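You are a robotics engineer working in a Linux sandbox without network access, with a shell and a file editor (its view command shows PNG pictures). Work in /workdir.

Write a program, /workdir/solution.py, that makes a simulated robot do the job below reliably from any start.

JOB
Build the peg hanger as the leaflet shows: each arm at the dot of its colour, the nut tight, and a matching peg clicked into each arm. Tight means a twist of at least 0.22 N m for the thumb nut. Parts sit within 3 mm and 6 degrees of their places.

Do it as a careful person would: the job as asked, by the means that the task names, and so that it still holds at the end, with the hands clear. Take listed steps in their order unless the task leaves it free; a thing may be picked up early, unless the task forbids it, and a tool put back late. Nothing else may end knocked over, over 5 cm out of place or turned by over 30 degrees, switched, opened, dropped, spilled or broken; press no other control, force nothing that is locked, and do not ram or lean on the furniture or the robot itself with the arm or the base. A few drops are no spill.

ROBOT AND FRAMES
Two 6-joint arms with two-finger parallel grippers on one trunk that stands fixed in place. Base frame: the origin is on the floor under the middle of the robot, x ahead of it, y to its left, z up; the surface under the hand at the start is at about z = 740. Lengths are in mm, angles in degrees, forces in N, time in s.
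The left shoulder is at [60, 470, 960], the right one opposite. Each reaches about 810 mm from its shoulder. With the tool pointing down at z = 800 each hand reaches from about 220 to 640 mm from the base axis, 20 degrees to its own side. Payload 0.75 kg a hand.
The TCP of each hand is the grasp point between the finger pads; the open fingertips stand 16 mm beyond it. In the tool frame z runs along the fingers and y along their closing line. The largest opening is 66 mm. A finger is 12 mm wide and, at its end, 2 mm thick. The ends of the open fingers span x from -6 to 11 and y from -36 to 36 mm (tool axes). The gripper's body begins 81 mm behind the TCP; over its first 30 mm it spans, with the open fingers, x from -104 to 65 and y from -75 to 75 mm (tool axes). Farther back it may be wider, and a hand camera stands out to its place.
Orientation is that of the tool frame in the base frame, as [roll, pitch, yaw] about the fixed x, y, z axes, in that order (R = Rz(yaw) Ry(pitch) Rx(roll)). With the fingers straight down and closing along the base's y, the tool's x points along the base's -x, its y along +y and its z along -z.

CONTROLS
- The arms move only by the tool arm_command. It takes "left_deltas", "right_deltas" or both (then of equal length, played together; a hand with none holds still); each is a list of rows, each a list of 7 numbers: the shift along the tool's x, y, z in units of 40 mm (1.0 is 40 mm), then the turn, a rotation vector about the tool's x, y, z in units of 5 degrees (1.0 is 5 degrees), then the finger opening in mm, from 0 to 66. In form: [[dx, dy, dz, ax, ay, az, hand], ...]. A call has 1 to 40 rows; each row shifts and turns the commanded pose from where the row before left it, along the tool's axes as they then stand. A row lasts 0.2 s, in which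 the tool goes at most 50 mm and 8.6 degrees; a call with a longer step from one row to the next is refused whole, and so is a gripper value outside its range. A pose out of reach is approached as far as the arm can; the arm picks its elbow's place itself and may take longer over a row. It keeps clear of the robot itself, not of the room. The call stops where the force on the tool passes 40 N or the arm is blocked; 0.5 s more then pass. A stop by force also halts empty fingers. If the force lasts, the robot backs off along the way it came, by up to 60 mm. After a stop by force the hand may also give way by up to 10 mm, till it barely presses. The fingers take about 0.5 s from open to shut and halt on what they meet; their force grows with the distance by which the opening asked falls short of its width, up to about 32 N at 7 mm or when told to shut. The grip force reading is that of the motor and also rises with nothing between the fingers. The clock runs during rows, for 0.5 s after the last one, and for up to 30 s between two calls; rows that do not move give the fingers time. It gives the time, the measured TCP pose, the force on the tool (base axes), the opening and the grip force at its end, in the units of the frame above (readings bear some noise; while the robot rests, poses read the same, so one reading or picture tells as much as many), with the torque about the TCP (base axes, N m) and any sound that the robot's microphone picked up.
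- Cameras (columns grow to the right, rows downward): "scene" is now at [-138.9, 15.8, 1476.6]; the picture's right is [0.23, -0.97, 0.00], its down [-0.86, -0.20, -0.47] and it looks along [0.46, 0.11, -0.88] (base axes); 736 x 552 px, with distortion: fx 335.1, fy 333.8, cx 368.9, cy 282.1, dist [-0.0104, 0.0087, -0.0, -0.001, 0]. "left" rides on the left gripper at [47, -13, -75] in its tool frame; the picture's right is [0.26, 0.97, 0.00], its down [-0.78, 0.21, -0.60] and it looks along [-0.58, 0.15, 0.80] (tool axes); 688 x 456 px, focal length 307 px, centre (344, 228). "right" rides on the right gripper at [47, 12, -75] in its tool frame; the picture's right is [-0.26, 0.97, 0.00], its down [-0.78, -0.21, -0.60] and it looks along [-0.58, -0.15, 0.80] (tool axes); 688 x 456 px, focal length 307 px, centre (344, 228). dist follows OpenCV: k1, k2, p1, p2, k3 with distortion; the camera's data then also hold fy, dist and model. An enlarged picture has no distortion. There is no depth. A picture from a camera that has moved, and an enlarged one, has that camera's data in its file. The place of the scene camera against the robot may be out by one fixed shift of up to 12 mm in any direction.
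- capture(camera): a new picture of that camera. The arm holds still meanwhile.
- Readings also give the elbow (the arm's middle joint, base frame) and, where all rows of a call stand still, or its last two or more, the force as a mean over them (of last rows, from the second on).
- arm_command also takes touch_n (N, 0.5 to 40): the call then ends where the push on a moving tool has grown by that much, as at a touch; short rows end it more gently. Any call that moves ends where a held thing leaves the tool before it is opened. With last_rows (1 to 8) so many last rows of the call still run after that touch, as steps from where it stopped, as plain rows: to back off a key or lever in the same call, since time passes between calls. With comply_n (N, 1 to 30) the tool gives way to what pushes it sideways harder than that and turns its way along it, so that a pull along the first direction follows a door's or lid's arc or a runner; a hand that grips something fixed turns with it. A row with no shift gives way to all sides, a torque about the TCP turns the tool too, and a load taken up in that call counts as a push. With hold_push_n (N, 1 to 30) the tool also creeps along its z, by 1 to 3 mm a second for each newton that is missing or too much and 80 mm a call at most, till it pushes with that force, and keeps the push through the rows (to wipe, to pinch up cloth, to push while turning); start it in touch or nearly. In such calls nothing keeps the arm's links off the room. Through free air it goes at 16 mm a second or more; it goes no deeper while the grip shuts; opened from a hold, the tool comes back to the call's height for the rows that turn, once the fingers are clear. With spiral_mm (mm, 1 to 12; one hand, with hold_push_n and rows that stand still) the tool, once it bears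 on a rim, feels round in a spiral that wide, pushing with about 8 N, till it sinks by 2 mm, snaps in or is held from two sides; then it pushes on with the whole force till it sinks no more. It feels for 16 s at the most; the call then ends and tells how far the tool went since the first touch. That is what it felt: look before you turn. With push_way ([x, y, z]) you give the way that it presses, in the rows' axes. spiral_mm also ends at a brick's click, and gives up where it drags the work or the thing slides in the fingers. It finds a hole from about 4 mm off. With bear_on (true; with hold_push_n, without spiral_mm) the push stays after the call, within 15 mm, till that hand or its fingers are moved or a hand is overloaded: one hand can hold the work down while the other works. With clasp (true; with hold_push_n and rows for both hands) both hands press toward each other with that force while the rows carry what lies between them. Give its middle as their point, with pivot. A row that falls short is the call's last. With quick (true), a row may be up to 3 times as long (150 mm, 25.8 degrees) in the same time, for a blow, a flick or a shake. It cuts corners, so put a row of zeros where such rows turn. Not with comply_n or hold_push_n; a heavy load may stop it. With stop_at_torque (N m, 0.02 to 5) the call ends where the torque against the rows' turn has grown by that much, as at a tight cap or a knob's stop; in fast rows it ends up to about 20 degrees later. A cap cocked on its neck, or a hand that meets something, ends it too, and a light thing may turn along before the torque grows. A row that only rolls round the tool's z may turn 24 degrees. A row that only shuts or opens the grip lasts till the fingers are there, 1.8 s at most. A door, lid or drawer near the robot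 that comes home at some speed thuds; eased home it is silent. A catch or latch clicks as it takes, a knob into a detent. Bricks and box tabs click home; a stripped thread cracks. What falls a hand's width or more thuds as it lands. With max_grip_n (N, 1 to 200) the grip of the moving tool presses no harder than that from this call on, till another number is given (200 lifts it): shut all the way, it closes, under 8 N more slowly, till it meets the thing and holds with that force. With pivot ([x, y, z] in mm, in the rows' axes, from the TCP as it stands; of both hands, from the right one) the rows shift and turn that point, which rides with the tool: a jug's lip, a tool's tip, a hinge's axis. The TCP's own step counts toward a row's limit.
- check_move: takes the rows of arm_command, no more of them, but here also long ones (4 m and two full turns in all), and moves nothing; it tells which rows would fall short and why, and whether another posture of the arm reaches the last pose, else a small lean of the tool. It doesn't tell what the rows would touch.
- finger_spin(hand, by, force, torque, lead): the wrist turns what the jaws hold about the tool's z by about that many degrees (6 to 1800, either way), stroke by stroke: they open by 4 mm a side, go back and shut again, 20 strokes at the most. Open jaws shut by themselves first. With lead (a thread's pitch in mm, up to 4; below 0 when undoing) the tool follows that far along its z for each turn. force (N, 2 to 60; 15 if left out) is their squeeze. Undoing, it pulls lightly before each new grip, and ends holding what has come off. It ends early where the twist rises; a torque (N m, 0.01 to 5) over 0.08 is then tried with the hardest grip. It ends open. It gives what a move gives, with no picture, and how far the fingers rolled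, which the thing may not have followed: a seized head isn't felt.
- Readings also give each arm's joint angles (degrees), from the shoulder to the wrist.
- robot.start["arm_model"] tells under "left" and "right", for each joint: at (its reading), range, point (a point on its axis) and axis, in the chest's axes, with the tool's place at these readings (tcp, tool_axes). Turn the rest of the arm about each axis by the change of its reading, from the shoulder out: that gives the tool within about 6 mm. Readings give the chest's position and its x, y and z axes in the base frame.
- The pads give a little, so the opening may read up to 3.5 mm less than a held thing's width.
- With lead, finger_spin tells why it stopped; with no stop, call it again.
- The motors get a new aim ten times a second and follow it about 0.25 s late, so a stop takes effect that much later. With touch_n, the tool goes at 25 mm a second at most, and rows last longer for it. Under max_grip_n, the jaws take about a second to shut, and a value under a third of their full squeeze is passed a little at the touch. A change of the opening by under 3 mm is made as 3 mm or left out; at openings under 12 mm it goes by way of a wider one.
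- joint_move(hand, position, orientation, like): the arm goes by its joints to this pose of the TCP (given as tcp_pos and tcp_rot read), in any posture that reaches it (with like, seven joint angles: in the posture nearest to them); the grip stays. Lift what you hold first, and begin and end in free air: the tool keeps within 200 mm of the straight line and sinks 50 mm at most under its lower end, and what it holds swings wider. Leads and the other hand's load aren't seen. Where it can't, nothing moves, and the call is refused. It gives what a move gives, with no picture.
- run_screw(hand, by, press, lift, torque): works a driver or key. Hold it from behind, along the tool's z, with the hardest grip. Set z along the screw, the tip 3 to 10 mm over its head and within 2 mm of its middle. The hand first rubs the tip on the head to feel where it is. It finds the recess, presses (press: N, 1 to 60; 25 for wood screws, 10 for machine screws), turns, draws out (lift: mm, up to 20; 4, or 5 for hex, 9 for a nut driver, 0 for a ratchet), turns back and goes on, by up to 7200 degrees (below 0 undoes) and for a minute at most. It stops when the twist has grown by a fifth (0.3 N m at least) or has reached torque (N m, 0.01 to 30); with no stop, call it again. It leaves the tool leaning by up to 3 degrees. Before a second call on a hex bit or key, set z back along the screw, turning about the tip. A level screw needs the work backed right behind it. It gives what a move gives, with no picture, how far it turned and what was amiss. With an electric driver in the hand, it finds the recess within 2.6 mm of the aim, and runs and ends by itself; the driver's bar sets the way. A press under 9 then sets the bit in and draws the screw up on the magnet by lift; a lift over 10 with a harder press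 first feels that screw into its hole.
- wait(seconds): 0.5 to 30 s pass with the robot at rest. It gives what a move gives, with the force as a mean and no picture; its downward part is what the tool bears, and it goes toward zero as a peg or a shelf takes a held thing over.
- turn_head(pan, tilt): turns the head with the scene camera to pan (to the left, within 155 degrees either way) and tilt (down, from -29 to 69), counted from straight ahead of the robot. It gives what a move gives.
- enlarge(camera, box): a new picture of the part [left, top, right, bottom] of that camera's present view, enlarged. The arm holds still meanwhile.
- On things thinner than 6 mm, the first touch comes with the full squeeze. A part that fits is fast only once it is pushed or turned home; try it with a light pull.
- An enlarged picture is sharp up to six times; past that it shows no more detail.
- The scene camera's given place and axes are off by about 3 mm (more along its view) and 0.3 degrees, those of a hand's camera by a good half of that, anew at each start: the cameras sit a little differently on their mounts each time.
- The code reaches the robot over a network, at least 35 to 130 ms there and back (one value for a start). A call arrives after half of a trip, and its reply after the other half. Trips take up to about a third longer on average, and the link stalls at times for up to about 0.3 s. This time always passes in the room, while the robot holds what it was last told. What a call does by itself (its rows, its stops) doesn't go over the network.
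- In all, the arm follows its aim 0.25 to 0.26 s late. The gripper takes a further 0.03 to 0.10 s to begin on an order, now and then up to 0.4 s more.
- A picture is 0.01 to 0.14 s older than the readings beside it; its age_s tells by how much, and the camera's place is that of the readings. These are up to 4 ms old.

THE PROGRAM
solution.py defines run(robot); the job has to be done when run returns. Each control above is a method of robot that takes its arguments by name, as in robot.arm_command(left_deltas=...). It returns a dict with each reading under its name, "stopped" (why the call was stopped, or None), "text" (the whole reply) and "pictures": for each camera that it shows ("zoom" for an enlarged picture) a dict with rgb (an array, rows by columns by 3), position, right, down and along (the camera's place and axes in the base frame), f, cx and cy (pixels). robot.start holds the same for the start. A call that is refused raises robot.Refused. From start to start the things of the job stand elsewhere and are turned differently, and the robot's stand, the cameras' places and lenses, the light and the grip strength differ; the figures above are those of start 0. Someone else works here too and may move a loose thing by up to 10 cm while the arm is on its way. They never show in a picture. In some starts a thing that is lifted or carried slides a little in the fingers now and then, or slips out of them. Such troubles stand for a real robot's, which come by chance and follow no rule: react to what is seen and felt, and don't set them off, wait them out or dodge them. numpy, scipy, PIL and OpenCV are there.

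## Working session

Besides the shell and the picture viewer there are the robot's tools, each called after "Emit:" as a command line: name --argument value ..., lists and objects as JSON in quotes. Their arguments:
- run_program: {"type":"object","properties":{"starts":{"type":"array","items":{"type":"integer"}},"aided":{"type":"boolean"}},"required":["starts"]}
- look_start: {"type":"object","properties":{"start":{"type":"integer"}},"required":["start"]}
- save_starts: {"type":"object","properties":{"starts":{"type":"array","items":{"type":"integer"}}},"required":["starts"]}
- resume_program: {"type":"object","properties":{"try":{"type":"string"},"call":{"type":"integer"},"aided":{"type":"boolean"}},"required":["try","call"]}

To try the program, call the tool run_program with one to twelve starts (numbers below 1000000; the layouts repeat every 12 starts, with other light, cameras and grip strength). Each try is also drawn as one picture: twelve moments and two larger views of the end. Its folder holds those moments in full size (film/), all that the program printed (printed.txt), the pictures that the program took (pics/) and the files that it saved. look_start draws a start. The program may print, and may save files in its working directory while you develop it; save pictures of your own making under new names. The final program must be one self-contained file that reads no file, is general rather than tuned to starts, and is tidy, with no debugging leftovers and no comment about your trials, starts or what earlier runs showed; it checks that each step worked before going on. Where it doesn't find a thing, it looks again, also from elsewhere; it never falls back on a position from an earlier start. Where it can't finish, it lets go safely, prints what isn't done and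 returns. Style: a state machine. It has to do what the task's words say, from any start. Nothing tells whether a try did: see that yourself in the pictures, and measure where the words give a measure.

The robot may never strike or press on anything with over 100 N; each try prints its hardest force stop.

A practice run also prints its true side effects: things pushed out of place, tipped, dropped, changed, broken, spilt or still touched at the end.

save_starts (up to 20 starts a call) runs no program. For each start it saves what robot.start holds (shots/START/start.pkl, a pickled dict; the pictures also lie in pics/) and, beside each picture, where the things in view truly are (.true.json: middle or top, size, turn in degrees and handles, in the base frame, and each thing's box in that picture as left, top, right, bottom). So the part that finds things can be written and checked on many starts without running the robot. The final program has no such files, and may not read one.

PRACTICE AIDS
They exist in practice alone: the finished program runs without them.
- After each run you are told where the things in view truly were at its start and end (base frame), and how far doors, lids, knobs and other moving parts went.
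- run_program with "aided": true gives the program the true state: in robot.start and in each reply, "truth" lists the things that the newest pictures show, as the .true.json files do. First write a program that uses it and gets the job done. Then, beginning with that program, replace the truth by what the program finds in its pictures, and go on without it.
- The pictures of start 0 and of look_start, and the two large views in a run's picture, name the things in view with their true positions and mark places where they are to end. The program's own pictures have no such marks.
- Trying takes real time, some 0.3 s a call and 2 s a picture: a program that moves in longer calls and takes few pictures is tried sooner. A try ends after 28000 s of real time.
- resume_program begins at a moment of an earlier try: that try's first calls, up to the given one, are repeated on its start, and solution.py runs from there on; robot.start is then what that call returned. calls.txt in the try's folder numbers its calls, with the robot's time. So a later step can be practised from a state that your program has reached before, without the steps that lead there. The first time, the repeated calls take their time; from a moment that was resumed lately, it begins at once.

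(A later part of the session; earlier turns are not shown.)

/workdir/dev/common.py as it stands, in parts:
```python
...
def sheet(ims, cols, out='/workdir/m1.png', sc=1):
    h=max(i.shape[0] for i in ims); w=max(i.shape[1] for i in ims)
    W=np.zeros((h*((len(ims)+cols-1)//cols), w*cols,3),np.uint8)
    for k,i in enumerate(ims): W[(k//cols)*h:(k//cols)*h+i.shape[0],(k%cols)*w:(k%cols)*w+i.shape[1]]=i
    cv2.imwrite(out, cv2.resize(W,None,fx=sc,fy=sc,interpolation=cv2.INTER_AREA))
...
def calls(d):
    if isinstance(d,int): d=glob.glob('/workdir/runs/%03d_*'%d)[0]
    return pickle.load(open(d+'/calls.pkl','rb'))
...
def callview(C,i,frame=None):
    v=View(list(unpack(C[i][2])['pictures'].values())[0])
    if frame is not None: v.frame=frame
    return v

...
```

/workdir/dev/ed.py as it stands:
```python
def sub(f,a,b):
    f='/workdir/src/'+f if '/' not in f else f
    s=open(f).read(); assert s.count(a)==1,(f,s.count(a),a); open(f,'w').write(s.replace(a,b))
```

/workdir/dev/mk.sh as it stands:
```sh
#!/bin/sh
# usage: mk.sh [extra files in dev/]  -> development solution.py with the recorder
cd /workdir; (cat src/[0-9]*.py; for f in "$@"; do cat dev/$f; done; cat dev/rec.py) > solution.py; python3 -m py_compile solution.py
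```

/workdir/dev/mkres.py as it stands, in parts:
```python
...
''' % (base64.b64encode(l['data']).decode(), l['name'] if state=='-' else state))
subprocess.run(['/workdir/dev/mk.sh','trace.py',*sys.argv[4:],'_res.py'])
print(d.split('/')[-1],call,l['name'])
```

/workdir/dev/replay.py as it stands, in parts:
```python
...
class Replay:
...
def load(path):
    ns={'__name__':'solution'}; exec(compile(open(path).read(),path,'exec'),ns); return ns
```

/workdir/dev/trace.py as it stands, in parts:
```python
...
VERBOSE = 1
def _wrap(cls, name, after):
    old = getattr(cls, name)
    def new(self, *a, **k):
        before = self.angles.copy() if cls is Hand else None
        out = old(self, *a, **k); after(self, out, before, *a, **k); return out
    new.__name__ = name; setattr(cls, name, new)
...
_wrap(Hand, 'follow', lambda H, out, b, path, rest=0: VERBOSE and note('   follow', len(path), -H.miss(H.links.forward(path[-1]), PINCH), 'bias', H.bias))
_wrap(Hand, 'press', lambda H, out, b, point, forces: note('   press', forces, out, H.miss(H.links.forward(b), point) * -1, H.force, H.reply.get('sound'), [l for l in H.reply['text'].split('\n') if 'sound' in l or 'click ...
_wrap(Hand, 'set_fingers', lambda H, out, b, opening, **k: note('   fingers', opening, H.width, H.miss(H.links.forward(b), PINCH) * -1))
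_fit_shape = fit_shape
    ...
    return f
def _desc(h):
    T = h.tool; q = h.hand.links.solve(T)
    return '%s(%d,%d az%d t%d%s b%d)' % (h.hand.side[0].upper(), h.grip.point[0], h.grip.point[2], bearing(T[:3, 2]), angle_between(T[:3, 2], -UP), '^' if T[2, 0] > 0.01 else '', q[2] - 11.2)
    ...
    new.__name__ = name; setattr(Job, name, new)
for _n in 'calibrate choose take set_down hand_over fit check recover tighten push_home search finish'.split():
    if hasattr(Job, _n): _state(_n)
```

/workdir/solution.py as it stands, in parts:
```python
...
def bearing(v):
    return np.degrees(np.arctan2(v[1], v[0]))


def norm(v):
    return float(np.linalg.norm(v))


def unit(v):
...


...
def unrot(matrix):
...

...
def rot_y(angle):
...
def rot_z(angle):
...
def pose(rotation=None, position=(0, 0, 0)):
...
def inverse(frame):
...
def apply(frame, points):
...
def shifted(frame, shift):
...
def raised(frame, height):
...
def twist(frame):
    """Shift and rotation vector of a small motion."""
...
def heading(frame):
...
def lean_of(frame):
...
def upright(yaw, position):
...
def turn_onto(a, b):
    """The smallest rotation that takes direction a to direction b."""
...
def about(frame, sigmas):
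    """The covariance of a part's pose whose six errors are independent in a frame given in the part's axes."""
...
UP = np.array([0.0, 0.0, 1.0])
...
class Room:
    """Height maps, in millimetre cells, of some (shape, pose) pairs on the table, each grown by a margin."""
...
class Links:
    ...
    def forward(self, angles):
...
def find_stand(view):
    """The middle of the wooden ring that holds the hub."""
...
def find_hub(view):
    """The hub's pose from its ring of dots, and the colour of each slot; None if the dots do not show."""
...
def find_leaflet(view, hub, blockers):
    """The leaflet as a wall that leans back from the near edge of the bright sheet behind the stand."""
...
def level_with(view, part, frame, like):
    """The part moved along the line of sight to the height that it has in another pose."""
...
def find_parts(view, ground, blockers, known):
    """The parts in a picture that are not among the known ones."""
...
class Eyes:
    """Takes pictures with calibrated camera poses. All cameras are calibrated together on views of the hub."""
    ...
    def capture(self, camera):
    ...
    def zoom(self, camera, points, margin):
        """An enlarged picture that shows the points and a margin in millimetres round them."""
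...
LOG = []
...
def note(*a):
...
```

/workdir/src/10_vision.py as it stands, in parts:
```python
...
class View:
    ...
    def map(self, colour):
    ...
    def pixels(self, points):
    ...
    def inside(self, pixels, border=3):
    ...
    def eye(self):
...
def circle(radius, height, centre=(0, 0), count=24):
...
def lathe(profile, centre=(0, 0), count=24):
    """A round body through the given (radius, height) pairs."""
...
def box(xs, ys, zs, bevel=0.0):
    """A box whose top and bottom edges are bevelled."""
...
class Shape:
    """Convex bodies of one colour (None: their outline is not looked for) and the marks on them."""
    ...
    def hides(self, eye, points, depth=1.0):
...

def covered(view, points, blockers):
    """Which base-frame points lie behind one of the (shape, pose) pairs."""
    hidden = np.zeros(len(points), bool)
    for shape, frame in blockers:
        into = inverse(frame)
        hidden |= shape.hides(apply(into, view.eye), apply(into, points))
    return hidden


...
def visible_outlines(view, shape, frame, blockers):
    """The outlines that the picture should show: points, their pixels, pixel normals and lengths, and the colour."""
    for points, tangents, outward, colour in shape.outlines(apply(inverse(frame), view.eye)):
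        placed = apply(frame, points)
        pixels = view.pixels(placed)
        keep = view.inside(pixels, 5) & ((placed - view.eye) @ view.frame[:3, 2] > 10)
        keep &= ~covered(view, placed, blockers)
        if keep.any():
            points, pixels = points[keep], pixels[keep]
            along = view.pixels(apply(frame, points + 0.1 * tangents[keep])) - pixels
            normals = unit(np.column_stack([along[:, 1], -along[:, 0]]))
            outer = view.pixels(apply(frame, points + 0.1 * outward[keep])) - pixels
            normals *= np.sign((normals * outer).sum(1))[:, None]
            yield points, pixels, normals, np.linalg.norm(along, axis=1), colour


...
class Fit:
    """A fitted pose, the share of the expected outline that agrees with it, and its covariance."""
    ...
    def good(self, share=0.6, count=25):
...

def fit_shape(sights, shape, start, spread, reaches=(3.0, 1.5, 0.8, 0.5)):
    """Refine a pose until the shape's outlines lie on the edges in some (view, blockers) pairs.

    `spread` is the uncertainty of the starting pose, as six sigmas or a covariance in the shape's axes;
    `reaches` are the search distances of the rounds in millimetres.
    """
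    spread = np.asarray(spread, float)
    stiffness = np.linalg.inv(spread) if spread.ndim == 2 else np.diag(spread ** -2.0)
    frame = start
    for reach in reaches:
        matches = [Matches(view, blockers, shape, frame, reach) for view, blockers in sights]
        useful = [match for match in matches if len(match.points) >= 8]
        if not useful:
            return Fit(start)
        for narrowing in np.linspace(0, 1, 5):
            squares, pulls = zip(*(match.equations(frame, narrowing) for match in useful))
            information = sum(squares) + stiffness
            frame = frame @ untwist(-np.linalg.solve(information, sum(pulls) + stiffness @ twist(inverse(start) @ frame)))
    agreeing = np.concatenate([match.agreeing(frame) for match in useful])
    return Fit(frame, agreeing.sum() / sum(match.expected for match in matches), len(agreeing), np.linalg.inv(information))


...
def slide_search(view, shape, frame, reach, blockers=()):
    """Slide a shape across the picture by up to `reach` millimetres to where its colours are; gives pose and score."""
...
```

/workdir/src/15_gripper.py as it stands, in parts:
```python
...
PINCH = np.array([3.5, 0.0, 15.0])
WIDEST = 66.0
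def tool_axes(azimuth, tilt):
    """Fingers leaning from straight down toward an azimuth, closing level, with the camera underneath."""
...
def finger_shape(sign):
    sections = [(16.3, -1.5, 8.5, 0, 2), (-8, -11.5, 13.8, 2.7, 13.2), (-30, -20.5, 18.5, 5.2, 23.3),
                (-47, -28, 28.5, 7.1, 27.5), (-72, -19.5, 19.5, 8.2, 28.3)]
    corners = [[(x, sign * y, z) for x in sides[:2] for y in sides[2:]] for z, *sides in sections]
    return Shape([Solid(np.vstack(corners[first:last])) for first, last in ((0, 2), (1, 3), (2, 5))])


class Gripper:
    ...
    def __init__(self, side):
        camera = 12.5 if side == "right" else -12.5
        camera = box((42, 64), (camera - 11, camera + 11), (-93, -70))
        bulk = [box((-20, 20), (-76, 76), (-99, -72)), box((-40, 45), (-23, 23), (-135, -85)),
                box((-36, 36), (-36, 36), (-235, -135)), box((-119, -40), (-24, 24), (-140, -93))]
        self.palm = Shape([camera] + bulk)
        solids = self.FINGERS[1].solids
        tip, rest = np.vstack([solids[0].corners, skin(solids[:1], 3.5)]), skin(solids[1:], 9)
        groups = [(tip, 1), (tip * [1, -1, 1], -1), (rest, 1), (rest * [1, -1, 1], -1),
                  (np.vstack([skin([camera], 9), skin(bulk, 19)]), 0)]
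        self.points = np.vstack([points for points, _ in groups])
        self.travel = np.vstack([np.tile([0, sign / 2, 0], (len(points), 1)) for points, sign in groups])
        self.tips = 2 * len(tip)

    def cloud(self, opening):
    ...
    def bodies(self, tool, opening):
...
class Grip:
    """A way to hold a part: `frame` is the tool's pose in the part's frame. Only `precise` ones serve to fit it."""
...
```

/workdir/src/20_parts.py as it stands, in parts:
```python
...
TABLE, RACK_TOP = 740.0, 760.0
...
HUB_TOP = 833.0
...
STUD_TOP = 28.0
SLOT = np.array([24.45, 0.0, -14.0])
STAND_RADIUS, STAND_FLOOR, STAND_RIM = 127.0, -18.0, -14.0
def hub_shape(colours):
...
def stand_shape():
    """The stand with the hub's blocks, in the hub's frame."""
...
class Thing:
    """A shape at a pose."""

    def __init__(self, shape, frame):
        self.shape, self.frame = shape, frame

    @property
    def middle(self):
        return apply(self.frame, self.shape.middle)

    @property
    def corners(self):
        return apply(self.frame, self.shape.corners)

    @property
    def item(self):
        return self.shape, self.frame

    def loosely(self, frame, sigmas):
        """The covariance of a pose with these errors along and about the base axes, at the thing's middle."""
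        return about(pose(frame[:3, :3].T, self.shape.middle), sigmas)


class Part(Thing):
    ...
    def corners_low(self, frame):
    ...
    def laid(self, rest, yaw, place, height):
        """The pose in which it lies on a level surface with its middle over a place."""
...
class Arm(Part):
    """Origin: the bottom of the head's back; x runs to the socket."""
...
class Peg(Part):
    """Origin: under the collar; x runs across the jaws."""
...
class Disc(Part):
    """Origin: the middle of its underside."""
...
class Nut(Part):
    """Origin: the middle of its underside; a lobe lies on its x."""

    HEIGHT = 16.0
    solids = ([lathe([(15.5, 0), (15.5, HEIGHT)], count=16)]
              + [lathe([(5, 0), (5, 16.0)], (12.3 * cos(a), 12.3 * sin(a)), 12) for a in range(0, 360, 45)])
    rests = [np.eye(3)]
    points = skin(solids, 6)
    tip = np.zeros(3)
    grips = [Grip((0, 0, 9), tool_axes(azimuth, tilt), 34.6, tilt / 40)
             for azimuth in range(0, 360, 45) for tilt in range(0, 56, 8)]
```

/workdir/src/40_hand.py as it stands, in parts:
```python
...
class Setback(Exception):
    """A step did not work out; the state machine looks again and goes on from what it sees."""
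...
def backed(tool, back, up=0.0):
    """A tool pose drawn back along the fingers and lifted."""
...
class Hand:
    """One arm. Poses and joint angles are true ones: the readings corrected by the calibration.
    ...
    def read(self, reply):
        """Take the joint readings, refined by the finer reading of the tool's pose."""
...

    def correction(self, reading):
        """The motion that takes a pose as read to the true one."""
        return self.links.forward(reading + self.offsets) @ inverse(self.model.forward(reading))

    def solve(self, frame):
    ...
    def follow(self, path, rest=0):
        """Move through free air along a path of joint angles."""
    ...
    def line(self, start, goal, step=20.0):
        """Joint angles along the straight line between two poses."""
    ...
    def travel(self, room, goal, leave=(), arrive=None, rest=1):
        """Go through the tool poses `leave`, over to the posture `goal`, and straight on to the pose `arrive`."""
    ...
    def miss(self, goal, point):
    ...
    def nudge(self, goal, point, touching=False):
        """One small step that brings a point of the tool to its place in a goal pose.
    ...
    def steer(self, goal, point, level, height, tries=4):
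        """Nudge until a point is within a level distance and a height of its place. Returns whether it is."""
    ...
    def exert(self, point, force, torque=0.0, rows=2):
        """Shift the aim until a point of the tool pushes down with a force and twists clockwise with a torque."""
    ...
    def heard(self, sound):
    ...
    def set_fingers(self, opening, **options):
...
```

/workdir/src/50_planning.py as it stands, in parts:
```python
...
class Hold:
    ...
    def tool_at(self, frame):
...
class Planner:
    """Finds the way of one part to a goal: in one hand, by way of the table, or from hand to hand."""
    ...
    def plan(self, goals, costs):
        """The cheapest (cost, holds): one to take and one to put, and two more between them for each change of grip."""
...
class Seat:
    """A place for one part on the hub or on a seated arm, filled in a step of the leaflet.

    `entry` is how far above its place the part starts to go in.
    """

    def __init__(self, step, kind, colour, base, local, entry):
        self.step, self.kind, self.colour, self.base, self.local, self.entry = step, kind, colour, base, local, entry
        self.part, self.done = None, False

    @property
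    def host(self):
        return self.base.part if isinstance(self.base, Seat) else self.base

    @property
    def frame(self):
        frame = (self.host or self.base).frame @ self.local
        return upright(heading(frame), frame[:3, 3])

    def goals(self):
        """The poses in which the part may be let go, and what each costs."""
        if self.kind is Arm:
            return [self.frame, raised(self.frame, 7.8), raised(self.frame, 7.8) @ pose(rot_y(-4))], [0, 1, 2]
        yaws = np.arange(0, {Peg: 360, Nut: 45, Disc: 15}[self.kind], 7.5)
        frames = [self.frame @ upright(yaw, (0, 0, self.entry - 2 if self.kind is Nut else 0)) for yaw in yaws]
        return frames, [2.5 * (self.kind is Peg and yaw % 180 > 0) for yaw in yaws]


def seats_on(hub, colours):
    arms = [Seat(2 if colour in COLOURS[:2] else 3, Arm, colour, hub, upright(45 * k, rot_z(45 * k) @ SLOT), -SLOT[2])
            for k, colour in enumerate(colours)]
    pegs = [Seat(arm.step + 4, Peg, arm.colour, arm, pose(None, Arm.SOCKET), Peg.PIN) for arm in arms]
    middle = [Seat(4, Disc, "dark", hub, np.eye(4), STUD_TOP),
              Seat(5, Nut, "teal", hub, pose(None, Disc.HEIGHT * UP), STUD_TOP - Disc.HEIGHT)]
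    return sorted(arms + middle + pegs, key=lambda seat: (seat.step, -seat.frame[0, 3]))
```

```bash
cd /workdir; cat > src/60_world.py <<'E'


# ---------------------------------------------------------------- what is where

class World:
    """The fixtures, the seats and the loose parts, as the cameras last showed them."""

    def __init__(self, eyes, hands, hub, colours, leaflet):
        self.eyes, self.hands = eyes, hands
        self.hub, self.stand = Thing(hub_shape(colours), hub), Thing(stand_shape(), hub)
        self.leaflet, self.rack = leaflet and Thing(*leaflet), None
        self.seats, self.loose = seats_on(self.hub, colours), []

    @property
    def parts(self):
        return self.loose + [seat.part for seat in self.seats if seat.part]

    def items(self, *without):
        things = [self.hub, self.stand, self.leaflet, self.rack] + self.parts
        return [thing.item for thing in things if thing and thing not in without]

    def room(self, *without):
        return Room(self.items(*without, *(hand.load for hand in self.hands.values())))

    def blockers(self, view, *without):
        """Everything that may hide a part from a camera."""
        items = self.items(self.leaflet, *without)
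        for side, hand in self.hands.items():
            items += hand.bodies[:2] if side == view.camera else hand.bodies
        return items

    def ground(self, point):
        return HUB_TOP + STAND_FLOOR if norm((point - self.stand.frame[:3, 3])[:2]) < STAND_RADIUS else TABLE

    def refit(self, view, thing, sigmas, start=None, reaches=(3.0, 1.5, 0.8, 0.5)):
        """Fit a thing near a pose that is off by about these sigmas."""
        start = thing.frame if start is None else start
        return fit_shape([(view, self.blockers(view, thing))], thing.shape, start, thing.loosely(start, sigmas), reaches)

    def survey(self, sign):
        """Look over the left (1) or right (-1) half of the table for loose parts."""
        corners = [(x, sign * y, TABLE) for x, far in ((230, 540), (840, 580)) for y in (-50, far)]
        view = self.eyes.zoom("scene", np.array(corners), 0)
        for part in list(self.loose):
            if view.inside(view.pixels(part.corners)).all():
                start = part.frame
                fit = self.refit(view, part, (4, 4, 4, 0.5, 0.5, 2), reaches=(4.0, 2.0))
                if not fit.good(0.4, 15) or norm(level_with(view, part, fit.frame, start)[:3, 3] - start[:3, 3]) > 7:
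                    self.loose.remove(part)
        self.discover(view)

    def discover(self, view):
        """Add the parts that a picture shows and that are not yet known."""
        known = [(Shape([lathe([(46, STAND_FLOOR), (46, 0)])]), self.hub.frame)] + self.items(self.stand, self.rack)
        found = find_parts(view, self.ground, self.blockers(view), known)
        self.loose += found
        self.line_up([part for part in found if isinstance(part, Peg) and lean_of(part.frame) < 10])

    def line_up(self, pegs):
        """Pegs stand with their jaws along the rack, whose place and direction follow from theirs."""
        if self.rack is None and len(pegs) > 4:
            places = np.array([peg.frame[:3, 3] for peg in pegs])
            yaw = min(range(180), key=lambda yaw: np.ptp(places @ rot_z(yaw)[:, 1]))
            local = places @ rot_z(yaw)
            (left, near, _), (right, far, _) = local.min(0) - 25, local.max(0) + 25
            self.rack = Thing(Shape([box((left, right), (near, far), (TABLE, RACK_TOP - 2))]), upright(yaw, (0, 0, 0)))
        for peg in pegs:
            peg.frame = upright(heading((self.rack or peg).frame), [*peg.frame[:2, 3], RACK_TOP])

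    def look_closely(self, hand, part):
        """Measure a part that a hand is about to take with that hand's camera."""
        view = self.eyes.zoom(hand.side, part.corners, 14)
        start = slide_search(view, part.shape, part.frame, 14, self.blockers(view, part))[0]
        slack = 0.7 if part.corners_low(part.frame) < TABLE + 6 else 3
        fit = self.refit(view, part, (6, 6, 2.5, slack, slack, 6), level_with(view, part, start, part.frame))
        if not fit.good(0.55):
            raise Setback(f"the {part.name} is not where it was")
        part.frame = fit.frame

    def watch(self, seat, part, cameras):
        """Pictures of a part at its seat, with the seat's host measured anew and each camera lined up on it."""
        host, sights = seat.host, []
        for camera in cameras:
            view = self.eyes.zoom(camera, np.vstack([part.corners, host.corners]), 10)
            if camera == "scene":
                fit = self.refit(view, host, (1.5, 1.5, 0.05, 0.1, 0.1, 2))
                host.frame = fit.frame if fit.good(0.55) else host.frame
            else:
                start = slide_search(view, host.shape, host.frame, 6, self.blockers(view, host))[0]
                fit = self.refit(view, host, (2, 2, 2, 0.2, 0.2, 0.3), start)
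                if not fit.good(0.5):
                    continue
                anchor = apply(inverse(host.frame), seat.frame[:3, 3])
                view.frame = shifted(view.frame, seat.frame[:3, 3] - apply(fit.frame, anchor))
            sights.append((view, self.blockers(view, part)))
        return sights

    def locate(self, hand, seat):
        """Measure how a hand holds its load over a seat, as seen from the head and from the other hand."""
        part, pinch = hand.load, pose(None, PINCH)
        sights = self.watch(seat, part, [camera for camera in ("scene", *self.hands) if camera != hand.side])
        spread = about(inverse(hand.hold) @ pinch, (2, 1.5, 2, 1.5, 4, 1.5))
        fit = fit_shape(sights, part.shape, part.frame, spread)
        if not fit.good(0.6):
            view = self.eyes.zoom(hand.side, part.corners, 14)
            sights.append((view, self.blockers(view, part)))
            for pivot in (0, 7, -7, 15, -15, 25, -25, 40, -40):
                start = hand.frame @ pinch @ pose(rot_y(pivot)) @ inverse(pinch) @ hand.hold
                fit = max(fit, fit_shape(sights, part.shape, start, 4 * spread, (7, 4, 2, 1, 0.6)), key=lambda fit: fit.share)
                if fit.good(0.6):
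                    break
        if not fit.good(0.35):
            raise Setback(f"the {part.name} has slipped in the {hand.side} hand")
        hand.hold, part.frame = inverse(hand.frame) @ fit.frame, fit.frame

    def inspect(self, seat):
        """Measure the part in a seat with all cameras. Returns whether it is there at all."""
        part = seat.part
        sights = self.watch(seat, part, ("scene", *self.hands))
        home = seat.frame if seat.kind is Arm else upright(heading(part.frame), seat.frame[:3, 3])
        fit = Fit(home)
        for start in (home, part.frame, raised(home, 5), raised(home, seat.entry)):
            spread = part.loosely(start, (1.5, 1.5, 4, 3, 3, 4))
            fit = max(fit, fit_shape(sights, part.shape, start, spread), key=lambda fit: fit.share)
            if fit.good(0.65):
                break
        part.frame = fit.frame
        return fit.good(0.45)
E
cat > src/70_job.py <<'E'


# ---------------------------------------------------------------- the state machine

class Job:
    """Each state is a method that does one step, checks it and returns the next state."""

    SEARCH = [(0, 0), (0, 0), (0.9, 0), (-0.9, 0), (0, 0.9), (0, -0.9), (1.8, 0), (-1.8, 0)]

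    def __init__(self, robot):
        self.robot = robot
        self.hands = {side: Hand(robot, side) for side in ("left", "right")}
        self.eyes = Eyes(robot, self.hands)
        self.world = self.seat = self.part = None
        self.holds, self.setbacks = [], 0

    def run(self, state):
        while state:
            try:
                state = state()
            except Setback as setback:
                print("Setback:", setback)
                self.setbacks += 1
                state = self.recover if self.setbacks < 12 else None

    # ------------------------------------------------------------ looking round

    def calibrate(self):
        for hand in self.hands.values():
            hand.anchor(hand.parking)
        self.robot.turn_head(pan=0, tilt=48)
        whole = self.eyes.capture("scene")
        view = self.eyes.zoom("scene", find_stand(whole)[None], 50)
        hub, colours = find_hub(view)
        shape = hub_shape(colours)
        fit = fit_shape([(view, [])], shape, hub, (15, 15, 15, 3, 3, 5))
        hub = self.eyes.calibrate(view, fit, fit.frame)
        leaflet = find_leaflet(whole, hub, [(stand_shape(), hub)])
        room = World(self.eyes, self.hands, hub, colours, leaflet).room()
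        for hand in self.hands.values():
            for index, angles in enumerate([*self.viewpoints(hand, hub), hand.parking]):
                hand.travel(room, angles, rest=2)
                view = self.eyes.zoom(hand.side, hub[None, :3, 3], 72 if index == 0 else 43)
                start = slide_search(view, shape, hub, 50 if index == 0 else 22)[0]
                fit = fit_shape([(view, [])], shape, start, (15, 15, 15, 4, 4, 4))
                if fit.good(0.75):
                    hub = self.eyes.calibrate(view, fit, hub)
        self.world = World(self.eyes, self.hands, hub, colours, leaflet)
        return self.survey

    def viewpoints(self, hand, hub):
        """Postures from which a hand's camera sees the hub, with the wrist turned in different ways."""
        middle = hub[:3, 3]
        sight = self.eyes.seat(hand.side)[:3, 3], unit([-0.33, -0.08 * hand.links.sign, 0.94])
        for swing, least_tilt, spin, distance in ((0, 28, 0, 300), (28, 42, 0, 180), (15, 40, 60, 190),
                                                  (-15, 40, -60, 190), (-28, 42, 0, 170)):
            for tilt in range(least_tilt, least_tilt + 25, 3):
                axes = tool_axes(bearing(middle - hand.links.shoulder) + swing, tilt) @ rot_z(spin)
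                place = middle - axes @ (sight[0] + distance * sight[1])
                angles = hand.links.solve(pose(axes, np.maximum(place, (0, -1000, HUB_TOP + 65))))
                if hand.links.room(angles) > 2:
                    yield angles
                    break

    def survey(self):
        self.world.survey(1)
        self.world.survey(-1)
        return self.choose

    def choose(self):
        """Pick a seat of the leaflet's present step, a part for it and the way to bring it there."""
        world = self.world
        empty = [seat for seat in world.seats if not seat.done]
        if not empty:
            return None
        for self.seat in [seat for seat in empty if seat.step == empty[0].step]:
            plans = [(*Planner(self.hands, world.room(part), part).plan(*self.seat.goals()), part)
                     for part in world.loose if self.seat.takes(part)]
            _, self.holds, self.part = min(plans, key=lambda plan: plan[0], default=(0, None, None))
            if self.holds:
                return self.take
        raise Setback(f"no {self.seat.name} is within reach")

    # ------------------------------------------------------------ taking and regripping

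    def standoff(self, hold):
        """A pose near a hold from which the hand's camera sees the part."""
        room, hand = self.world.room(), hold.hand
        for back, up in ((28, 22), (14, 32), (0, 45), (24, 45), (10, 60), (0, 80)):
            tool = backed(hold.tool, back, up)
            clearance = room.clearance(apply(tool, hand.gripper.cloud(hand.opening)), 2)
            if clearance > -3 and hand.links.room(hand.links.solve(tool)) > -2:
                break
        return tool

    def take(self):
        hold, part = self.holds[0], self.part
        hand = hold.hand
        hand.opening = min(hold.opening + 8, WIDEST)
        standoff = self.standoff(hold)
        hand.travel(self.world.room(), hand.solve(raised(standoff, 15)), arrive=standoff)
        self.world.look_closely(hand, part)
        tool = hold.tool_at(part.frame)
        above = raised(tool, max(24, part.corners[:, 2].max() - tool[2, 3] + 20))
        hand.opening = hold.opening
        hand.follow(hand.line(hand.frame, above) + hand.line(above, raised(tool, 10), 8))
        hand.nudge(raised(tool, 4), PINCH)
        hand.steer(tool, PINCH, 1.0, 0.8)
        self.grasp(hand, hold.grip)
        return self.onward(self.way_out(hand))

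    def grasp(self, hand, grip):
        """Shut the fingers on the part, which they centre and square between them."""
        part = self.part
        hand.set_fingers(0)
        if not -4.5 < hand.width - grip.width < 2:
            raise Setback(f"the {hand.side} hand missed the {part.name}")
        hold = inverse(hand.frame) @ part.frame
        axes = turn_onto(hold[:3, :3] @ grip.frame[:3, 1], (0, 1, 0)) @ hold[:3, :3]
        hand.load, hand.hold = part, pose(axes, apply(hold, grip.point) * (1, 0, 1) - axes @ grip.point)
        part.frame = hand.frame @ hand.hold

    def way_out(self, hand):
        """Tool poses that lift a load, drawing it out from under the stand's rim first if need be."""
        outward = (hand.load.corners - self.world.stand.frame[:3, 3]) * [1, 1, 0]
        nearest = outward[np.linalg.norm(outward, axis=1).argmin()]
        under = hand.load.middle[2] < TABLE + 25 and norm(nearest) < STAND_RADIUS + 16
        shift = unit(nearest) * (STAND_RADIUS + 18 - norm(nearest)) * under
        steps = [(0, 5), (0, 12), (0, 26), (1, 26), (1, 45), (1, 80)][:6 if isinstance(hand.load, Peg) else 5]
        frames = [shifted(hand.frame, shift * share + height * UP) for share, height in steps]
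        return [frame for frame in frames if hand.links.room(hand.links.solve(frame)) > -6]

    def onward(self, leave):
        """The state that brings the held part to the next hold, leaving by some tool poses."""
        self.leave = leave
        if len(self.holds) == 2:
            return self.insert
        return self.set_down if self.holds[1].frame[2, 3] < HUB_TOP else self.hand_over

    def carry(self, hand, frame):
        """Bring the load to a pose, from above."""
        tool = frame @ inverse(hand.hold)
        hand.travel(self.world.room(), hand.solve(raised(tool, 20)), self.leave, tool)

    def release(self, hand, opening):
        hand.set_fingers(opening)
        hand.load = None

    def withdraw(self, hand):
        """Lift an empty hand clear and park it."""
        room = self.world.room()
        frames = [raised(hand.frame, height) for height in (6, 15, 45, 70)]
        if room.clearance(apply(frames[2], hand.gripper.cloud(hand.opening)), 2) > 0:
            frames.pop()
        hand.travel(room, hand.parking, [frame for frame in frames if hand.links.room(hand.links.solve(frame)) > -6])

    def set_down(self):
        """Lay the part on the table, to take it again with another grip."""
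        hold, part = self.holds[1], self.part
        hand = hold.hand
        self.carry(hand, raised(hold.frame, 22))
        tool = hold.frame @ inverse(hand.hold)
        hand.follow(hand.line(hand.frame, raised(tool, 5), 8))
        hand.nudge(raised(tool, -2), PINCH, touching=True)
        self.release(hand, hold.grip.opening)
        part.frame = part.laid(part.rests[0], heading(part.frame), part.middle, TABLE)
        self.holds = self.holds[2:]
        if self.holds[0].hand is hand:
            hand.follow(hand.line(hand.frame, raised(hand.frame, 45)))
        else:
            self.withdraw(hand)
        return self.take

    def hand_over(self):
        """Pass the part to the other hand in the air."""
        give, get = self.holds[1:3]
        giver, taker, part, room = give.hand, get.hand, self.part, self.world.room()
        giver.travel(room, giver.solve(give.frame @ inverse(giver.hold)), self.leave, rest=2)
        taker.opening = get.opening
        tool = get.tool_at(part.frame)
        taker.travel(room, taker.solve(backed(tool, 60)), arrive=backed(tool, 35))
        self.world.look_closely(taker, part)
        giver.hold, tool = inverse(giver.frame) @ part.frame, get.tool_at(part.frame)
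        taker.follow(taker.line(taker.frame, backed(tool, 18)) + taker.line(backed(tool, 18), backed(tool, 3), 6))
        taker.steer(tool, PINCH, 0.8, 0.8)
        self.grasp(taker, get.grip)
        self.release(giver, give.opening)
        giver.travel(room, giver.parking, [backed(giver.frame, back) for back in (8, 20, 50)])
        self.holds = self.holds[2:]
        return self.onward([])

    # ------------------------------------------------------------ putting parts in

    def insert(self):
        """Line the part up over its seat by sight and lower it in; where it jams, try a little to the side."""
        hold, seat, part = self.holds[1], self.seat, self.part
        hand, goal = hold.hand, inverse(seat.frame) @ hold.frame
        rest, goal[2, 3] = goal[2, 3], seat.entry
        self.carry(hand, raised(seat.frame @ goal, 16))
        self.world.locate(hand, seat)

        def mouth(height):
            return raised(seat.frame @ goal @ pose(None, (*offset, 0)), height) @ inverse(hand.hold)

        for offset in self.SEARCH:
            hand.follow(hand.line(hand.frame, mouth(7), 6))
            hand.steer(mouth(4), hand.tip, 0.8, 1.2, 2)
            self.world.locate(hand, seat)
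            hand.steer(mouth(1.5), hand.tip, 0.4, 1.0)
            hand.nudge(mouth(-3), hand.tip, touching=True)
            hand.nudge(mouth(-6), hand.tip, touching=True)
            for force in (5, 8):
                if seat.gap(part) > seat.entry - seat.bite:
                    hand.exert(hand.tip, force)
            if seat.gap(part) < seat.entry - seat.bite:
                self.world.locate(hand, seat)
            if seat.gap(part) < seat.entry - seat.bite and seat.offset(part) < 2.5:
                break
        else:
            raise Setback(f"the {part.name} does not go in")
        self.rest = rest
        return {Peg: self.click, Nut: self.screw}.get(seat.kind, self.lower)

    def lower(self):
        hand = self.holds[1].hand
        for _ in range(5):
            gap = self.seat.gap(self.part) - self.rest
            if gap > 1.5:
                hand.nudge(raised(hand.frame, -min(gap + 1, 10)), hand.tip, touching=True)
        return self.let_go

    def click(self):
        """Push a peg straight down, harder and harder, until it clicks."""
        hand = self.holds[1].hand
        for force in (8, 14, 20, 25, 30, 34):
            hand.exert(hand.tip, force)
            if hand.heard("click"):
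                break
        return self.let_go

    def screw(self):
        return None

    def let_go(self):
        hold = self.holds[1]
        hold.hand.exert(hold.hand.tip, 0)
        self.release(hold.hand, hold.opening)
        self.world.loose.remove(self.part)
        self.seat.part = self.part
        self.withdraw(hold.hand)
        return self.check

    def check(self):
        seat = self.seat
        seen = self.world.inspect(seat)
        seat.done = seen and seat.holds(seat.part)
        if not seat.done:
            self.world.loose += [seat.part] * seen
            seat.part = None
            raise Setback(f"the {seat.name} is not home")
        return self.choose

    def recover(self):
        return None


def run(robot):
    job = Job(robot)
    job.run(job.calibrate)
E
cd dev; python3 - <<'E'
from ed import sub
sub('10_vision.py','''def covered(view, points, blockers):
    """Which base-frame points lie behind one of the (shape, pose) pairs."""''','''def covered(view, points, blockers, depth=1.0):
    """Which base-frame points lie behind (with a large depth: or in front of) one of the (shape, pose) pairs."""''')
sub('10_vision.py','hidden |= shape.hides(apply(into, view.eye), apply(into, points))','hidden |= shape.hides(apply(into, view.eye), apply(into, points), depth)')
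sub('10_vision.py','''        keep &= ~covered(view, placed, blockers)
''','''        alike = [item for item in blockers if colour and item[0].colour == colour]
        keep &= ~covered(view, placed, blockers) & ~covered(view, apply(frame, points + 1.5 * outward), alike, 1e9)
''')
sub('15_gripper.py','for first, last in ((0, 2), (1, 3), (2, 5))])','for first, last in ((0, 2), (1, 3), (2, 5))], "dark")')
sub('15_gripper.py','Shape([camera] + bulk)','Shape([camera] + bulk, "dark")')
sub('40_hand.py','''    def correction(self, reading):''','''    @property
    def tip(self):
        """The leading point of the load, in the tool frame."""
        return apply(self.hold, self.load.tip)

    def correction(self, reading):''')
sub('50_planning.py','''    `entry` is how far above its place the part starts to go in.
    """

    def __init__(self, step, kind, colour, base, local, entry):
        self.step, self.kind, self.colour, self.base, self.local, self.entry = step, kind, colour, base, local, entry
        self.part, self.done = None, False
''','''    `entry` is how far above its place the part starts to go in; `bite` further down it is surely in.
    """

    def __init__(self, step, kind, colour, base, local, entry, bite):
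        self.step, self.kind, self.colour, self.name = step, kind, colour, kind(colour).name
        self.base, self.local, self.entry, self.bite = base, local, entry, bite
        self.part, self.done = None, False
''')
sub('50_planning.py','''    def goals(self):''','''    def takes(self, part):
        return isinstance(part, self.kind) and part.colour == self.colour

    def gap(self, part):
        """How far the part's tip is above its place."""
        return apply(part.frame, part.tip)[2] - apply(self.frame, part.tip)[2]

    def offset(self, part):
        """How far the part's tip is beside its place."""
        return norm((apply(part.frame, part.tip) - apply(self.frame, part.tip))[:2])

    def holds(self, part):
        return abs(self.gap(part)) < 1.6 and self.offset(part) < 2.5 and lean_of(part.frame) < 5

    def goals(self):''')
sub('50_planning.py','''rot_z(45 * k) @ SLOT), -SLOT[2])''','''rot_z(45 * k) @ SLOT), -SLOT[2], 3)''')
sub('50_planning.py','''pose(None, Arm.SOCKET), Peg.PIN) for arm in arms]
    middle = [Seat(4, Disc, "dark", hub, np.eye(4), STUD_TOP),
              Seat(5, Nut, "teal", hub, pose(None, Disc.HEIGHT * UP), STUD_TOP - Disc.HEIGHT)]
    return sorted(arms + middle + pegs, key=lambda seat: (seat.step, -seat.frame[0, 3]))''','''pose(None, Arm.SOCKET), Peg.PIN, 2) for arm in arms]
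    disc = Seat(4, Disc, "dark", hub, np.eye(4), STUD_TOP, 3)
    nut = Seat(5, Nut, "teal", disc, pose(None, Disc.HEIGHT * UP), STUD_TOP - Disc.HEIGHT, 1.5)
    return sorted(arms + [disc, nut] + pegs, key=lambda seat: (seat.step, -seat.frame[0, 3]))''')
sub('20_parts.py','''    grips = [Grip((0, 0, 9), tool_axes(azimuth, tilt), 34.6, tilt / 40)
             for azimuth in range(0, 360, 45) for tilt in range(0, 56, 8)]''','''    grips = [Grip((0, 0, 9), tool_axes(azimuth, tilt), 34.6, abs(tilt - 45) / 8)
             for azimuth in range(0, 360, 45) for tilt in (15, 30, 38, 45, 52)]''')

s=open('trace.py').read()
a=s.index("_wrap(Hand, 'press'"); b=s.index("_wrap(Hand, 'set_fingers'")
s=s[:a]+'''_wrap(Hand, 'exert', lambda H, out, b, point, force, torque=0, rows=2: note('   exert', force, torque, out, H.miss(H.links.forward(b), point) * -1, H.force, H.moment, H.reply.get('sound') or '', *[l for l in H.reply['text'].split('\\n') if 'sound' in l or 'click' in l or 'reach' in l]))\n'''+s[b:]
a=s.index("def fit_shape("); b=s.index("def _desc")
s=s[:a]+'''def fit_shape(sights, shape, start, spread, reaches=(3.0, 1.5, 0.8, 0.5)):
    f = _fit_shape(sights, shape, start, spread, reaches)
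    if len(reaches) > 3:
        note('   fit', '+'.join(v.camera[0] for v, _ in sights), shape.colour or 'hub', len(shape.corners), f.share, f.count, twist(inverse(start) @ f.frame), *(['sd', np.sqrt(np.diag(f.covariance))] if f.count and VERBOSE > 1 else []))
        for v, bl in sights:
            pts = [px for _, px, *_r in visible_outlines(v, shape, f.frame, bl)]
            LOG.append(dict(kind='fit', call=v.call, at=len(REC.calls) - 1, cam=v.frame, colour=shape.colour, n=len(shape.corners), prior=start, frame=f.frame, share=f.share, pixels=np.vstack(pts + [np.zeros((0, 2))]).astype(np.float32)))
    return f
_view = Eyes.view
def _viewed(self, camera, picture):
    v = _view(self, camera, picture); v.call = len(REC.calls) - 1; return v
Eyes.view = _viewed
def _located(W, out, b, hand, seat):
    F = inverse(seat.frame) @ hand.load.frame
    note('   located tip', apply(F, hand.load.tip) - hand.load.tip, 'turn', unrot(F[:3, :3]))
_wrap(World, 'locate', _located)
_wrap(World, 'inspect', lambda W, out, b, seat: note('   inspected', out, seat.name, 'gap', seat.gap(seat.part), 'off', seat.offset(seat.part), 'turn', unrot((inverse(seat.frame) @ seat.part.frame)[:3, :3])))
'''+s[b:]
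s=s.replace("'calibrate choose take set_down hand_over fit check recover tighten push_home search finish'","'calibrate survey choose take set_down hand_over insert lower click screw let_go check recover tighten search review finish'")
open('trace.py','w').write(s)
open('show.py','w').write('''# usage: show.py run [call ...]  -> overlays of the logged fits (best of each shape)
from common import *
d=glob.glob('/workdir/runs/'+sys.argv[1]+'*')[0]; C=calls(d); L=pickle.load(open(d+'/log.pkl','rb'))
ims=[]
for c in map(int,sys.argv[2:]):
    best={}
    for f in [l for l in L if l['kind']=='fit' and l['call']==c]:
        key=(f['colour'],f['n'])
        if key not in best or f['share']>best[key]['share']: best[key]=f
    im=callview(C,c).rgb.astype(np.uint8)[:,:,::-1].copy()
    for f,col in zip(best.values(),[(255,0,255),(255,255,0),(0,128,255)]*5):
        for p in f['pixels']: cv2.circle(im,tuple(int(x) for x in p*16),14,col,-1,cv2.LINE_AA,4)
    cv2.putText(im,str(c),(5,22),0,.7,(0,0,255),2); ims.append(cv2.resize(im,(688,round(im.shape[0]*688/im.shape[1])))[:516])
sheet(ims,2 if len(ims)<5 else 3,sc=1 if len(ims)<5 else .75)
''')
E
sh mk.sh trace.py; python3 -c "
from common import *
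from replay import *
ns=load('/workdir/solution.py')
try: ns['run'](Replay('/workdir/runs/012_start0',stop=17))
except Done: pass
" | cut -c1-150 | tail -8
```

```text
[8 11s]    follow 6 [-2.19 -0.99  0.04 -0.27  0.15 -0.02] bias [-0.19  0.17 -0.24 -0.11  0.14 -0.27]
[9 11s]    fit l hub 40 0.99 113 [-2.05  0.08  1.12 -0.29 -0.15 -0.18]
[10 14s]    follow 10 [-1.77  0.49 -1.1   0.25  0.22 -0.27] bias [-0.05  0.09 -0.25 -0.46 -0.05  0.64]
[11 14s]    fit l hub 40 0.99 112 [-0.58  0.86  0.85  0.1  -0.    0.05]
[12 18s]    follow 13 [-1.47  1.39 -0.45  0.05 -0.06 -0.08] bias [ 0.03  0.   -0.44 -0.32  0.05  0.48]
[13 18s]    fit l hub 40 0.99 113 [ 0.09  0.3  -0.   -0.01  0.03 -0.04]
[14 22s]    follow 10 [-1.69  1.53 -0.84  0.35 -0.14  0.09] bias [-0.1   0.35 -0.65  0.31  0.42 -0.1 ]
[15 22s]    fit l hub 40 1.0 114 [-0.2   0.26  0.15  0.06  0.02 -0.05]
```

```bash
cd /workdir/dev; cat > t2.py <<'E'

def STOP(job, name):
    if name == 'choose' and job.world.hub.frame[1, 3] < -20:
        for s in job.world.seats:
            if s.kind is Nut: s.done = True
E
sh mk.sh trace.py t2.py
```

```text
(no output)
```

Emit:
run_program --starts '[0,3]'

```text
start 0: the program ran to its end; ended at 73 s after 45 calls; force stops 1, the hardest at 40 N; side effects: ph arm6 is still touched; picture: runs/014_start0/film.png
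truly, at the start (base frame, mm): hanger arm middle [618.0, 296.0, 749.0], turned 5.0 degrees; hanger arm middle [444.0, 181.0, 749.0], turned 179.0 degrees; hanger arm middle [438.0, 443.0, 749.0], turned 150.0 degrees; hanger arm middle [603.0, 351.0, 749.0], turned -8.0 degrees; hanger arm middle [482.0, 236.0, 749.0], turned 18.0 degrees; hanger arm middle [600.0, 480.0, 749.0], turned 94.0 degrees; hanger arm middle [655.0, 192.0, 749.0], turned -72.0 degrees; hanger arm middle [460.0, 314.0, 749.0], turned -4.0 degrees; clamping disc middle [316.0, -251.0, 744.0], turned -135.0 degrees; swivel peg middle [579.0, -193.0, 785.0], turned -82.0 degrees; swivel peg middle [641.0, -233.0, 785.0], turned -82.0 degrees; swivel peg middle [566.0, -98.0, 785.0], turned -82.0 degrees; swivel peg middle [628.0, -138.0, 785.0], turned -82.0 degrees; swivel peg middle [622.0, -90.0, 785.0], turned -82.0 degrees; swivel peg middle [573.0, -145.0, 785.0], turned -82.0 degrees; swivel peg middle [635.0, -186.0, 785.0], turned -82.0 degrees
truly, at the end (base frame, mm): hanger arm middle [618.0, 296.0, 749.0], turned 5.0 degrees; hanger arm middle [444.0, 181.0, 749.0], turned 179.0 degrees; hanger arm middle [438.0, 443.0, 749.0], turned 150.0 degrees; hanger arm middle [603.0, 351.0, 749.0], turned -8.0 degrees; hanger arm middle [482.0, 236.0, 749.0], turned 18.0 degrees; hanger arm middle [600.0, 480.0, 749.0], turned 94.0 degrees; hanger arm middle [565.0, 33.0, 939.0], turned -5.0 degrees; hanger arm middle [460.0, 314.0, 749.0], turned -4.0 degrees; clamping disc middle [316.0, -251.0, 744.0], turned -135.0 degrees; swivel peg middle [579.0, -193.0, 785.0], turned -82.0 degrees; swivel peg middle [641.0, -233.0, 785.0], turned -82.0 degrees; swivel peg middle [566.0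, -98.0, 785.0], turned -82.0 degrees; swivel peg middle [628.0, -138.0, 785.0], turned -82.0 degrees; swivel peg middle [622.0, -90.0, 785.0], turned -82.0 degrees; swivel peg middle [573.0, -145.0, 785.0], turned -82.0 degrees; swivel peg middle [635.0, -186.0, 785.0], turned -82.0 degrees
5s]    follow 14 [-0.99 -1.69 -2.33 -0.19  0.37 -0.05] bias [ 0.29 -0.12 -0.23  0.19 -0.06  0.22]
[29 45s]    fit r hub 40 0.0 0 [0. 0. 0. 0. 0. 0.]
[29 45s] == survey
[31 45s] == choose
[31 45s] == take green arm 0 L(3,12 az-71 t44 b51) L(3,12 az0 t44 b53)
[32 52s]    follow 12 [-1.84  2.33 -1.97  0.41  0.12  0.14] bias [ 0.    0.29 -0.36  0.22  0.39  0.15]
[33 52s]    fit l green 128 0.95 165 [ 1.59  0.2  -0.61 -0.04  0.11 -0.37]
[34 53s]    follow 4 [-0.61  0.96  1.42  0.11 -0.33  0.01] bias [ 0.    0.5  -0.74 -0.18  0.37  0.53]
[35 54s]    nudge [ 1.69 -0.02  0.21  0.03 -0.29  0.14] dq [ 0.05  1.35 -1.2   0.19 -0.17 -0.04] way [ 1  1 -1  1 -1 -1] bias [-0.    0.35 -0.4  -0.16  0.52  0.5 ] Fz 3.5
[36 55s]    nudge [ 0.24 -0.58  1.01 -0.01  0.1  -0.12] dq [ 0.02  0.43 -0.24 -0.03  0.32 -0.  ] way [ 1  1 -1  1  1 -1] bias [-0.    0.34 -0.16 -0.02  0.31  0.27] Fz 3.6
[37 56s]    nudge [-1.01 -0.42 -0.78 -0.11  0.46 -0.23] dq [-0.05  0.2  -0.04  0.03  0.28  0.02] way [-1  1 -1  1  1 -1] bias [-0.01  0.23 -0.12 -0.06  0.06  0.18] Fz 3.4
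[38 57s]    nudge [-0.19  0.65 -1.42  0.13  0.36 -0.19] dq [-0.05  0.1  -0.18 -0.29 -0.08  0.11] way [-1  1 -1  1 -1 -1] bias [-0.    0.13 -0.06  0.24  0.09 -0.05] Fz 3.6
[39 57s]    nudge [ 0.46  0.72 -0.24 -0.1   0.3  -0.28] dq [-0.09  0.05 -0.22  0.17  0.26 -0.12] way [-1  1 -1  1  1 -1] bias [ 0.06  0.08  0.02  0.29  0.08 -0.07] Fz 3.4
[40 58s]    fingers 0 15.9 [ 0.45 -0.46  0.51 -0.17  0.03 -0.14]
[40 58s] == insert
[41 64s]    follow 21 [-0.27  1.44 -0.05 -0.14  0.25  0.14] bias [ 0.    0.24 -0.35 -0.28  0.11  0.03]
[42 64s]    fit s hub 40 1.0 25 [-0.05  0.03  0.   -0.01 -0.   -0.07]
[43 64s]    fit r hub 40 0.0 0 [0. 0. 0. 0. 0. 0.]
[43 64s]    fit s green 128 0.0 0 [0. 0. 0. 0. 0. 0.]
[44 64s]    fit s+l green 128 0.6 60 [ 1.57  0.69 -0.4   0.51  0.26 -1.07]
[44 64s]    fit s+l green 128 0.3 18 [ 3.48  0.23 -1.32 -4.31  0.31  1.4 ]
[44 64s]    fit s+l green 128 0.24 21 [ 3.4   1.7  -2.85  4.2  -1.21 -1.44]
[44 64s]    fit s+l green 128 0.39 20 [ 3.21  0.07 -0.6  -3.74  0.51  2.66]
[44 64s]    fit s+l green 128 0.31 27 [-1.25  0.7  -1.67 -0.13  6.02 -1.18]
[44 64s]    fit s+l green 128 0.74 29 [ 2.44  0.13  4.01 -1.34 40.8   4.25]
[44 64s]    located tip [-3.85  1.77 31.51] turn [-0.64 66.04  4.7 ]
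Setback: the left hand was stopped in row 40 (left hand): the force on the tool passed its limit at 40 N (the readings are from after the stop); the commanded pose is now the measured one
[45 73s] == recover
real time 131

start 3: the program ran to its end; ended at 105 s after 88 calls; force stops 0; side effects: ph arm2 is still touched; picture: runs/014_start3/film.png
truly, at the start (base frame, mm): hanger arm middle [583.0, 184.0, 749.0], turned -2.0 degrees; hanger arm middle [361.0, 14.0, 749.0], turned 28.0 degrees; hanger arm middle [269.0, 269.0, 749.0], turned -166.0 degrees; hanger arm middle [495.0, 293.0, 749.0], turned -5.0 degrees; hanger arm middle [459.0, 234.0, 749.0], turned 1.0 degrees; hanger arm middle [742.0, 320.0, 749.0], turned -141.0 degrees; hanger arm middle [522.0, 95.0, 749.0], turned -24.0 degrees; hanger arm middle [366.0, 127.0, 749.0], turned 8.0 degrees; clamping disc middle [371.0, -255.0, 744.0], turned 102.0 degrees; swivel peg middle [536.0, -281.0, 785.0], turned -89.0 degrees; swivel peg middle [593.0, -328.0, 785.0], turned -89.0 degrees; swivel peg middle [534.0, -185.0, 785.0], turned -89.0 degrees; swivel peg middle [591.0, -232.0, 785.0], turned -89.0 degrees; swivel peg middle [590.0, -184.0, 785.0], turned -89.0 degrees; swivel peg middle [535.0, -233.0, 785.0], turned -89.0 degrees; swivel peg middle [592.0, -280.0, 785.0], turned -89.0 degrees
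truly, at the end (base frame, mm): hanger arm middle [583.0, 184.0, 749.0], turned -2.0 degrees; hanger arm middle [361.0, 14.0, 749.0], turned 28.0 degrees; hanger arm middle [595.0, -46.0, 837.0], turned 3.0 degrees; hanger arm middle [495.0, 293.0, 749.0], turned -5.0 degrees; hanger arm middle [459.0, 234.0, 749.0], turned 1.0 degrees; hanger arm middle [742.0, 320.0, 749.0], turned -141.0 degrees; hanger arm middle [522.0, 95.0, 749.0], turned -24.0 degrees; hanger arm middle [366.0, 127.0, 749.0], turned 8.0 degrees; clamping disc middle [371.0, -255.0, 744.0], turned 102.0 degrees; swivel peg middle [536.0, -281.0, 785.0], turned -89.0 degrees; swivel peg middle [593.0, -328.0, 785.0], turned -89.0 degrees; swivel peg middle [534.0, -185.0, 785.0], turned -89.0 degrees; swivel peg middle [590.0, -184.0, 785.0], turned -89.0 degrees; swivel peg middle [535.0, -233.0, 785.0], turned -89.0 degrees; thumb nut middle [422.0, -479.0, 749.0], turned -80.0 degrees; hanger hub middle [520.0, -49.0, 805.0], turned -88.0 degrees
-0.05  0.26 -0.07 -0.15] dq [ 0.19 -0.22  0.73 -0.7  -0.63  1.2 ] way [ 1 -1  1 -1 -1  1] bias [ 0.01  0.03 -0.12 -0.56 -0.07  0.11] Fz -4.5
[76 99s]    fit s hub 40 0.99 84 [ 0.03 -0.55  0.   -0.   -0.01  0.54]
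[77 99s]    fit l hub 40 0.0 0 [0. 0. 0. 0. 0. 0.]
[77 99s]    fit s green 128 0.0 0 [0. 0. 0. 0. 0. 0.]
[78 99s]    fit s+r green 128 0.64 40 [ 0.34 -0.73  4.55  0.32  5.53  0.92]
[78 99s]    located tip [-0.65 -0.13 22.1 ] turn [0.61 5.46 0.24]
[79 100s]    nudge [-0.77  1.27 -0.3  -0.21  1.36  0.92] dq [ 1.04 -0.69  4.29 -7.3  -3.63  6.2 ] way [ 1 -1  1 -1 -1  1] bias [ 0.15 -0.16  0.25 -1.22 -0.09  1.03] Fz -3.4
[80 101s]    nudge [-0.52 -0.2   0.5   0.04 -0.09 -0.11] dq [ 0.28 -0.5   1.42 -2.77 -0.37  3.43] way [ 1 -1  1 -1 -1  1] bias [ 0.06  0.1  -0.31 -0.58  0.1   0.19] Fz -3.8
[81 102s]    nudge [-0.31  0.51  0.55  0.12 -0.21  0.15] dq [ 0.01 -0.02  0.08 -0.11 -0.31 -0.01] way [-1 -1  1  1 -1 -1] bias [-0.03  0.1  -0.3  -0.42  0.04  0.1 ] Fz -2.5
[82 102s]    nudge [ 0.26  0.16  0.73  0.18 -0.25  0.13] dq [-0.07 -0.02  0.02 -0.01 -0.08  0.01] way [-1 -1  1  1 -1 -1] bias [-0.05  0.1  -0.26 -0.28  0.02  0.02] Fz -2.9
[83 103s]    nudge! [ 1.4   0.2   2.52  0.6  -0.54  0.56] dq [-0.16 -0.04  0.76 -0.61 -1.26  0.7 ] way [-1 -1  1 -1 -1  1] bias [-0.05  0.1  -0.26 -0.28  0.02  0.02] Fz -3.8
[84 104s]    nudge! [ 1.09 -0.26  3.4   0.85 -0.48  0.53] dq [-0.07 -0.05  0.51 -0.16 -0.49  0.51] way [-1 -1  1 -1 -1  1] bias [-0.05  0.1  -0.26 -0.28  0.02  0.02] Fz -4.2
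[85 105s]    exert 5 0 None [ 0.91  1.84 -4.21  0.45 -0.13  2.02] [  2.4 -11.7   2.3] [-0.67  0.24 -0.06] 
[86 105s]    fit s hub 40 1.0 16 [ 0.07  1.14  0.    0.   -0.    0.64]
[87 105s]    fit l hub 40 0.0 0 [0. 0. 0. 0. 0. 0.]
[87 105s]    fit s green 128 0.0 0 [0. 0. 0. 0. 0. 0.]
[88 105s]    fit s+r green 128 0.22 9 [-1.26 -1.66 16.29  2.77 10.01  2.16]
[88 105s]    fit s+r green 128 0.24 15 [ 1.98  8.48 -7.03 -1.4  -7.1  -4.87]
[88 105s]    fit s+r green 128 0.3 19 [ 1.45 -1.02 -8.47 -4.81  0.05  0.66]
[88 105s]    fit s+r green 128 0.0 0 [0. 0. 0. 0. 0. 0.]
[88 105s]    fit s+r green 128 0.12 9 [ 0.38 10.03 -3.44 -0.54 -4.85 -7.57]
[88 105s]    fit s+r green 128 0.0 0 [0. 0. 0. 0. 0. 0.]
[88 105s]    fit s+r green 128 0.14 11 [-2.81  1.46  3.74 -0.4  11.32  0.31]
[88 105s]    fit s+r green 128 0.0 0 [0. 0. 0. 0. 0. 0.]
[88 105s]    fit s+r green 128 0.1 8 [-2.16 -9.07 13.35 -0.02 17.83  8.61]
Setback: the green arm has slipped in the right hand
[88 105s] == recover
real time 201
```

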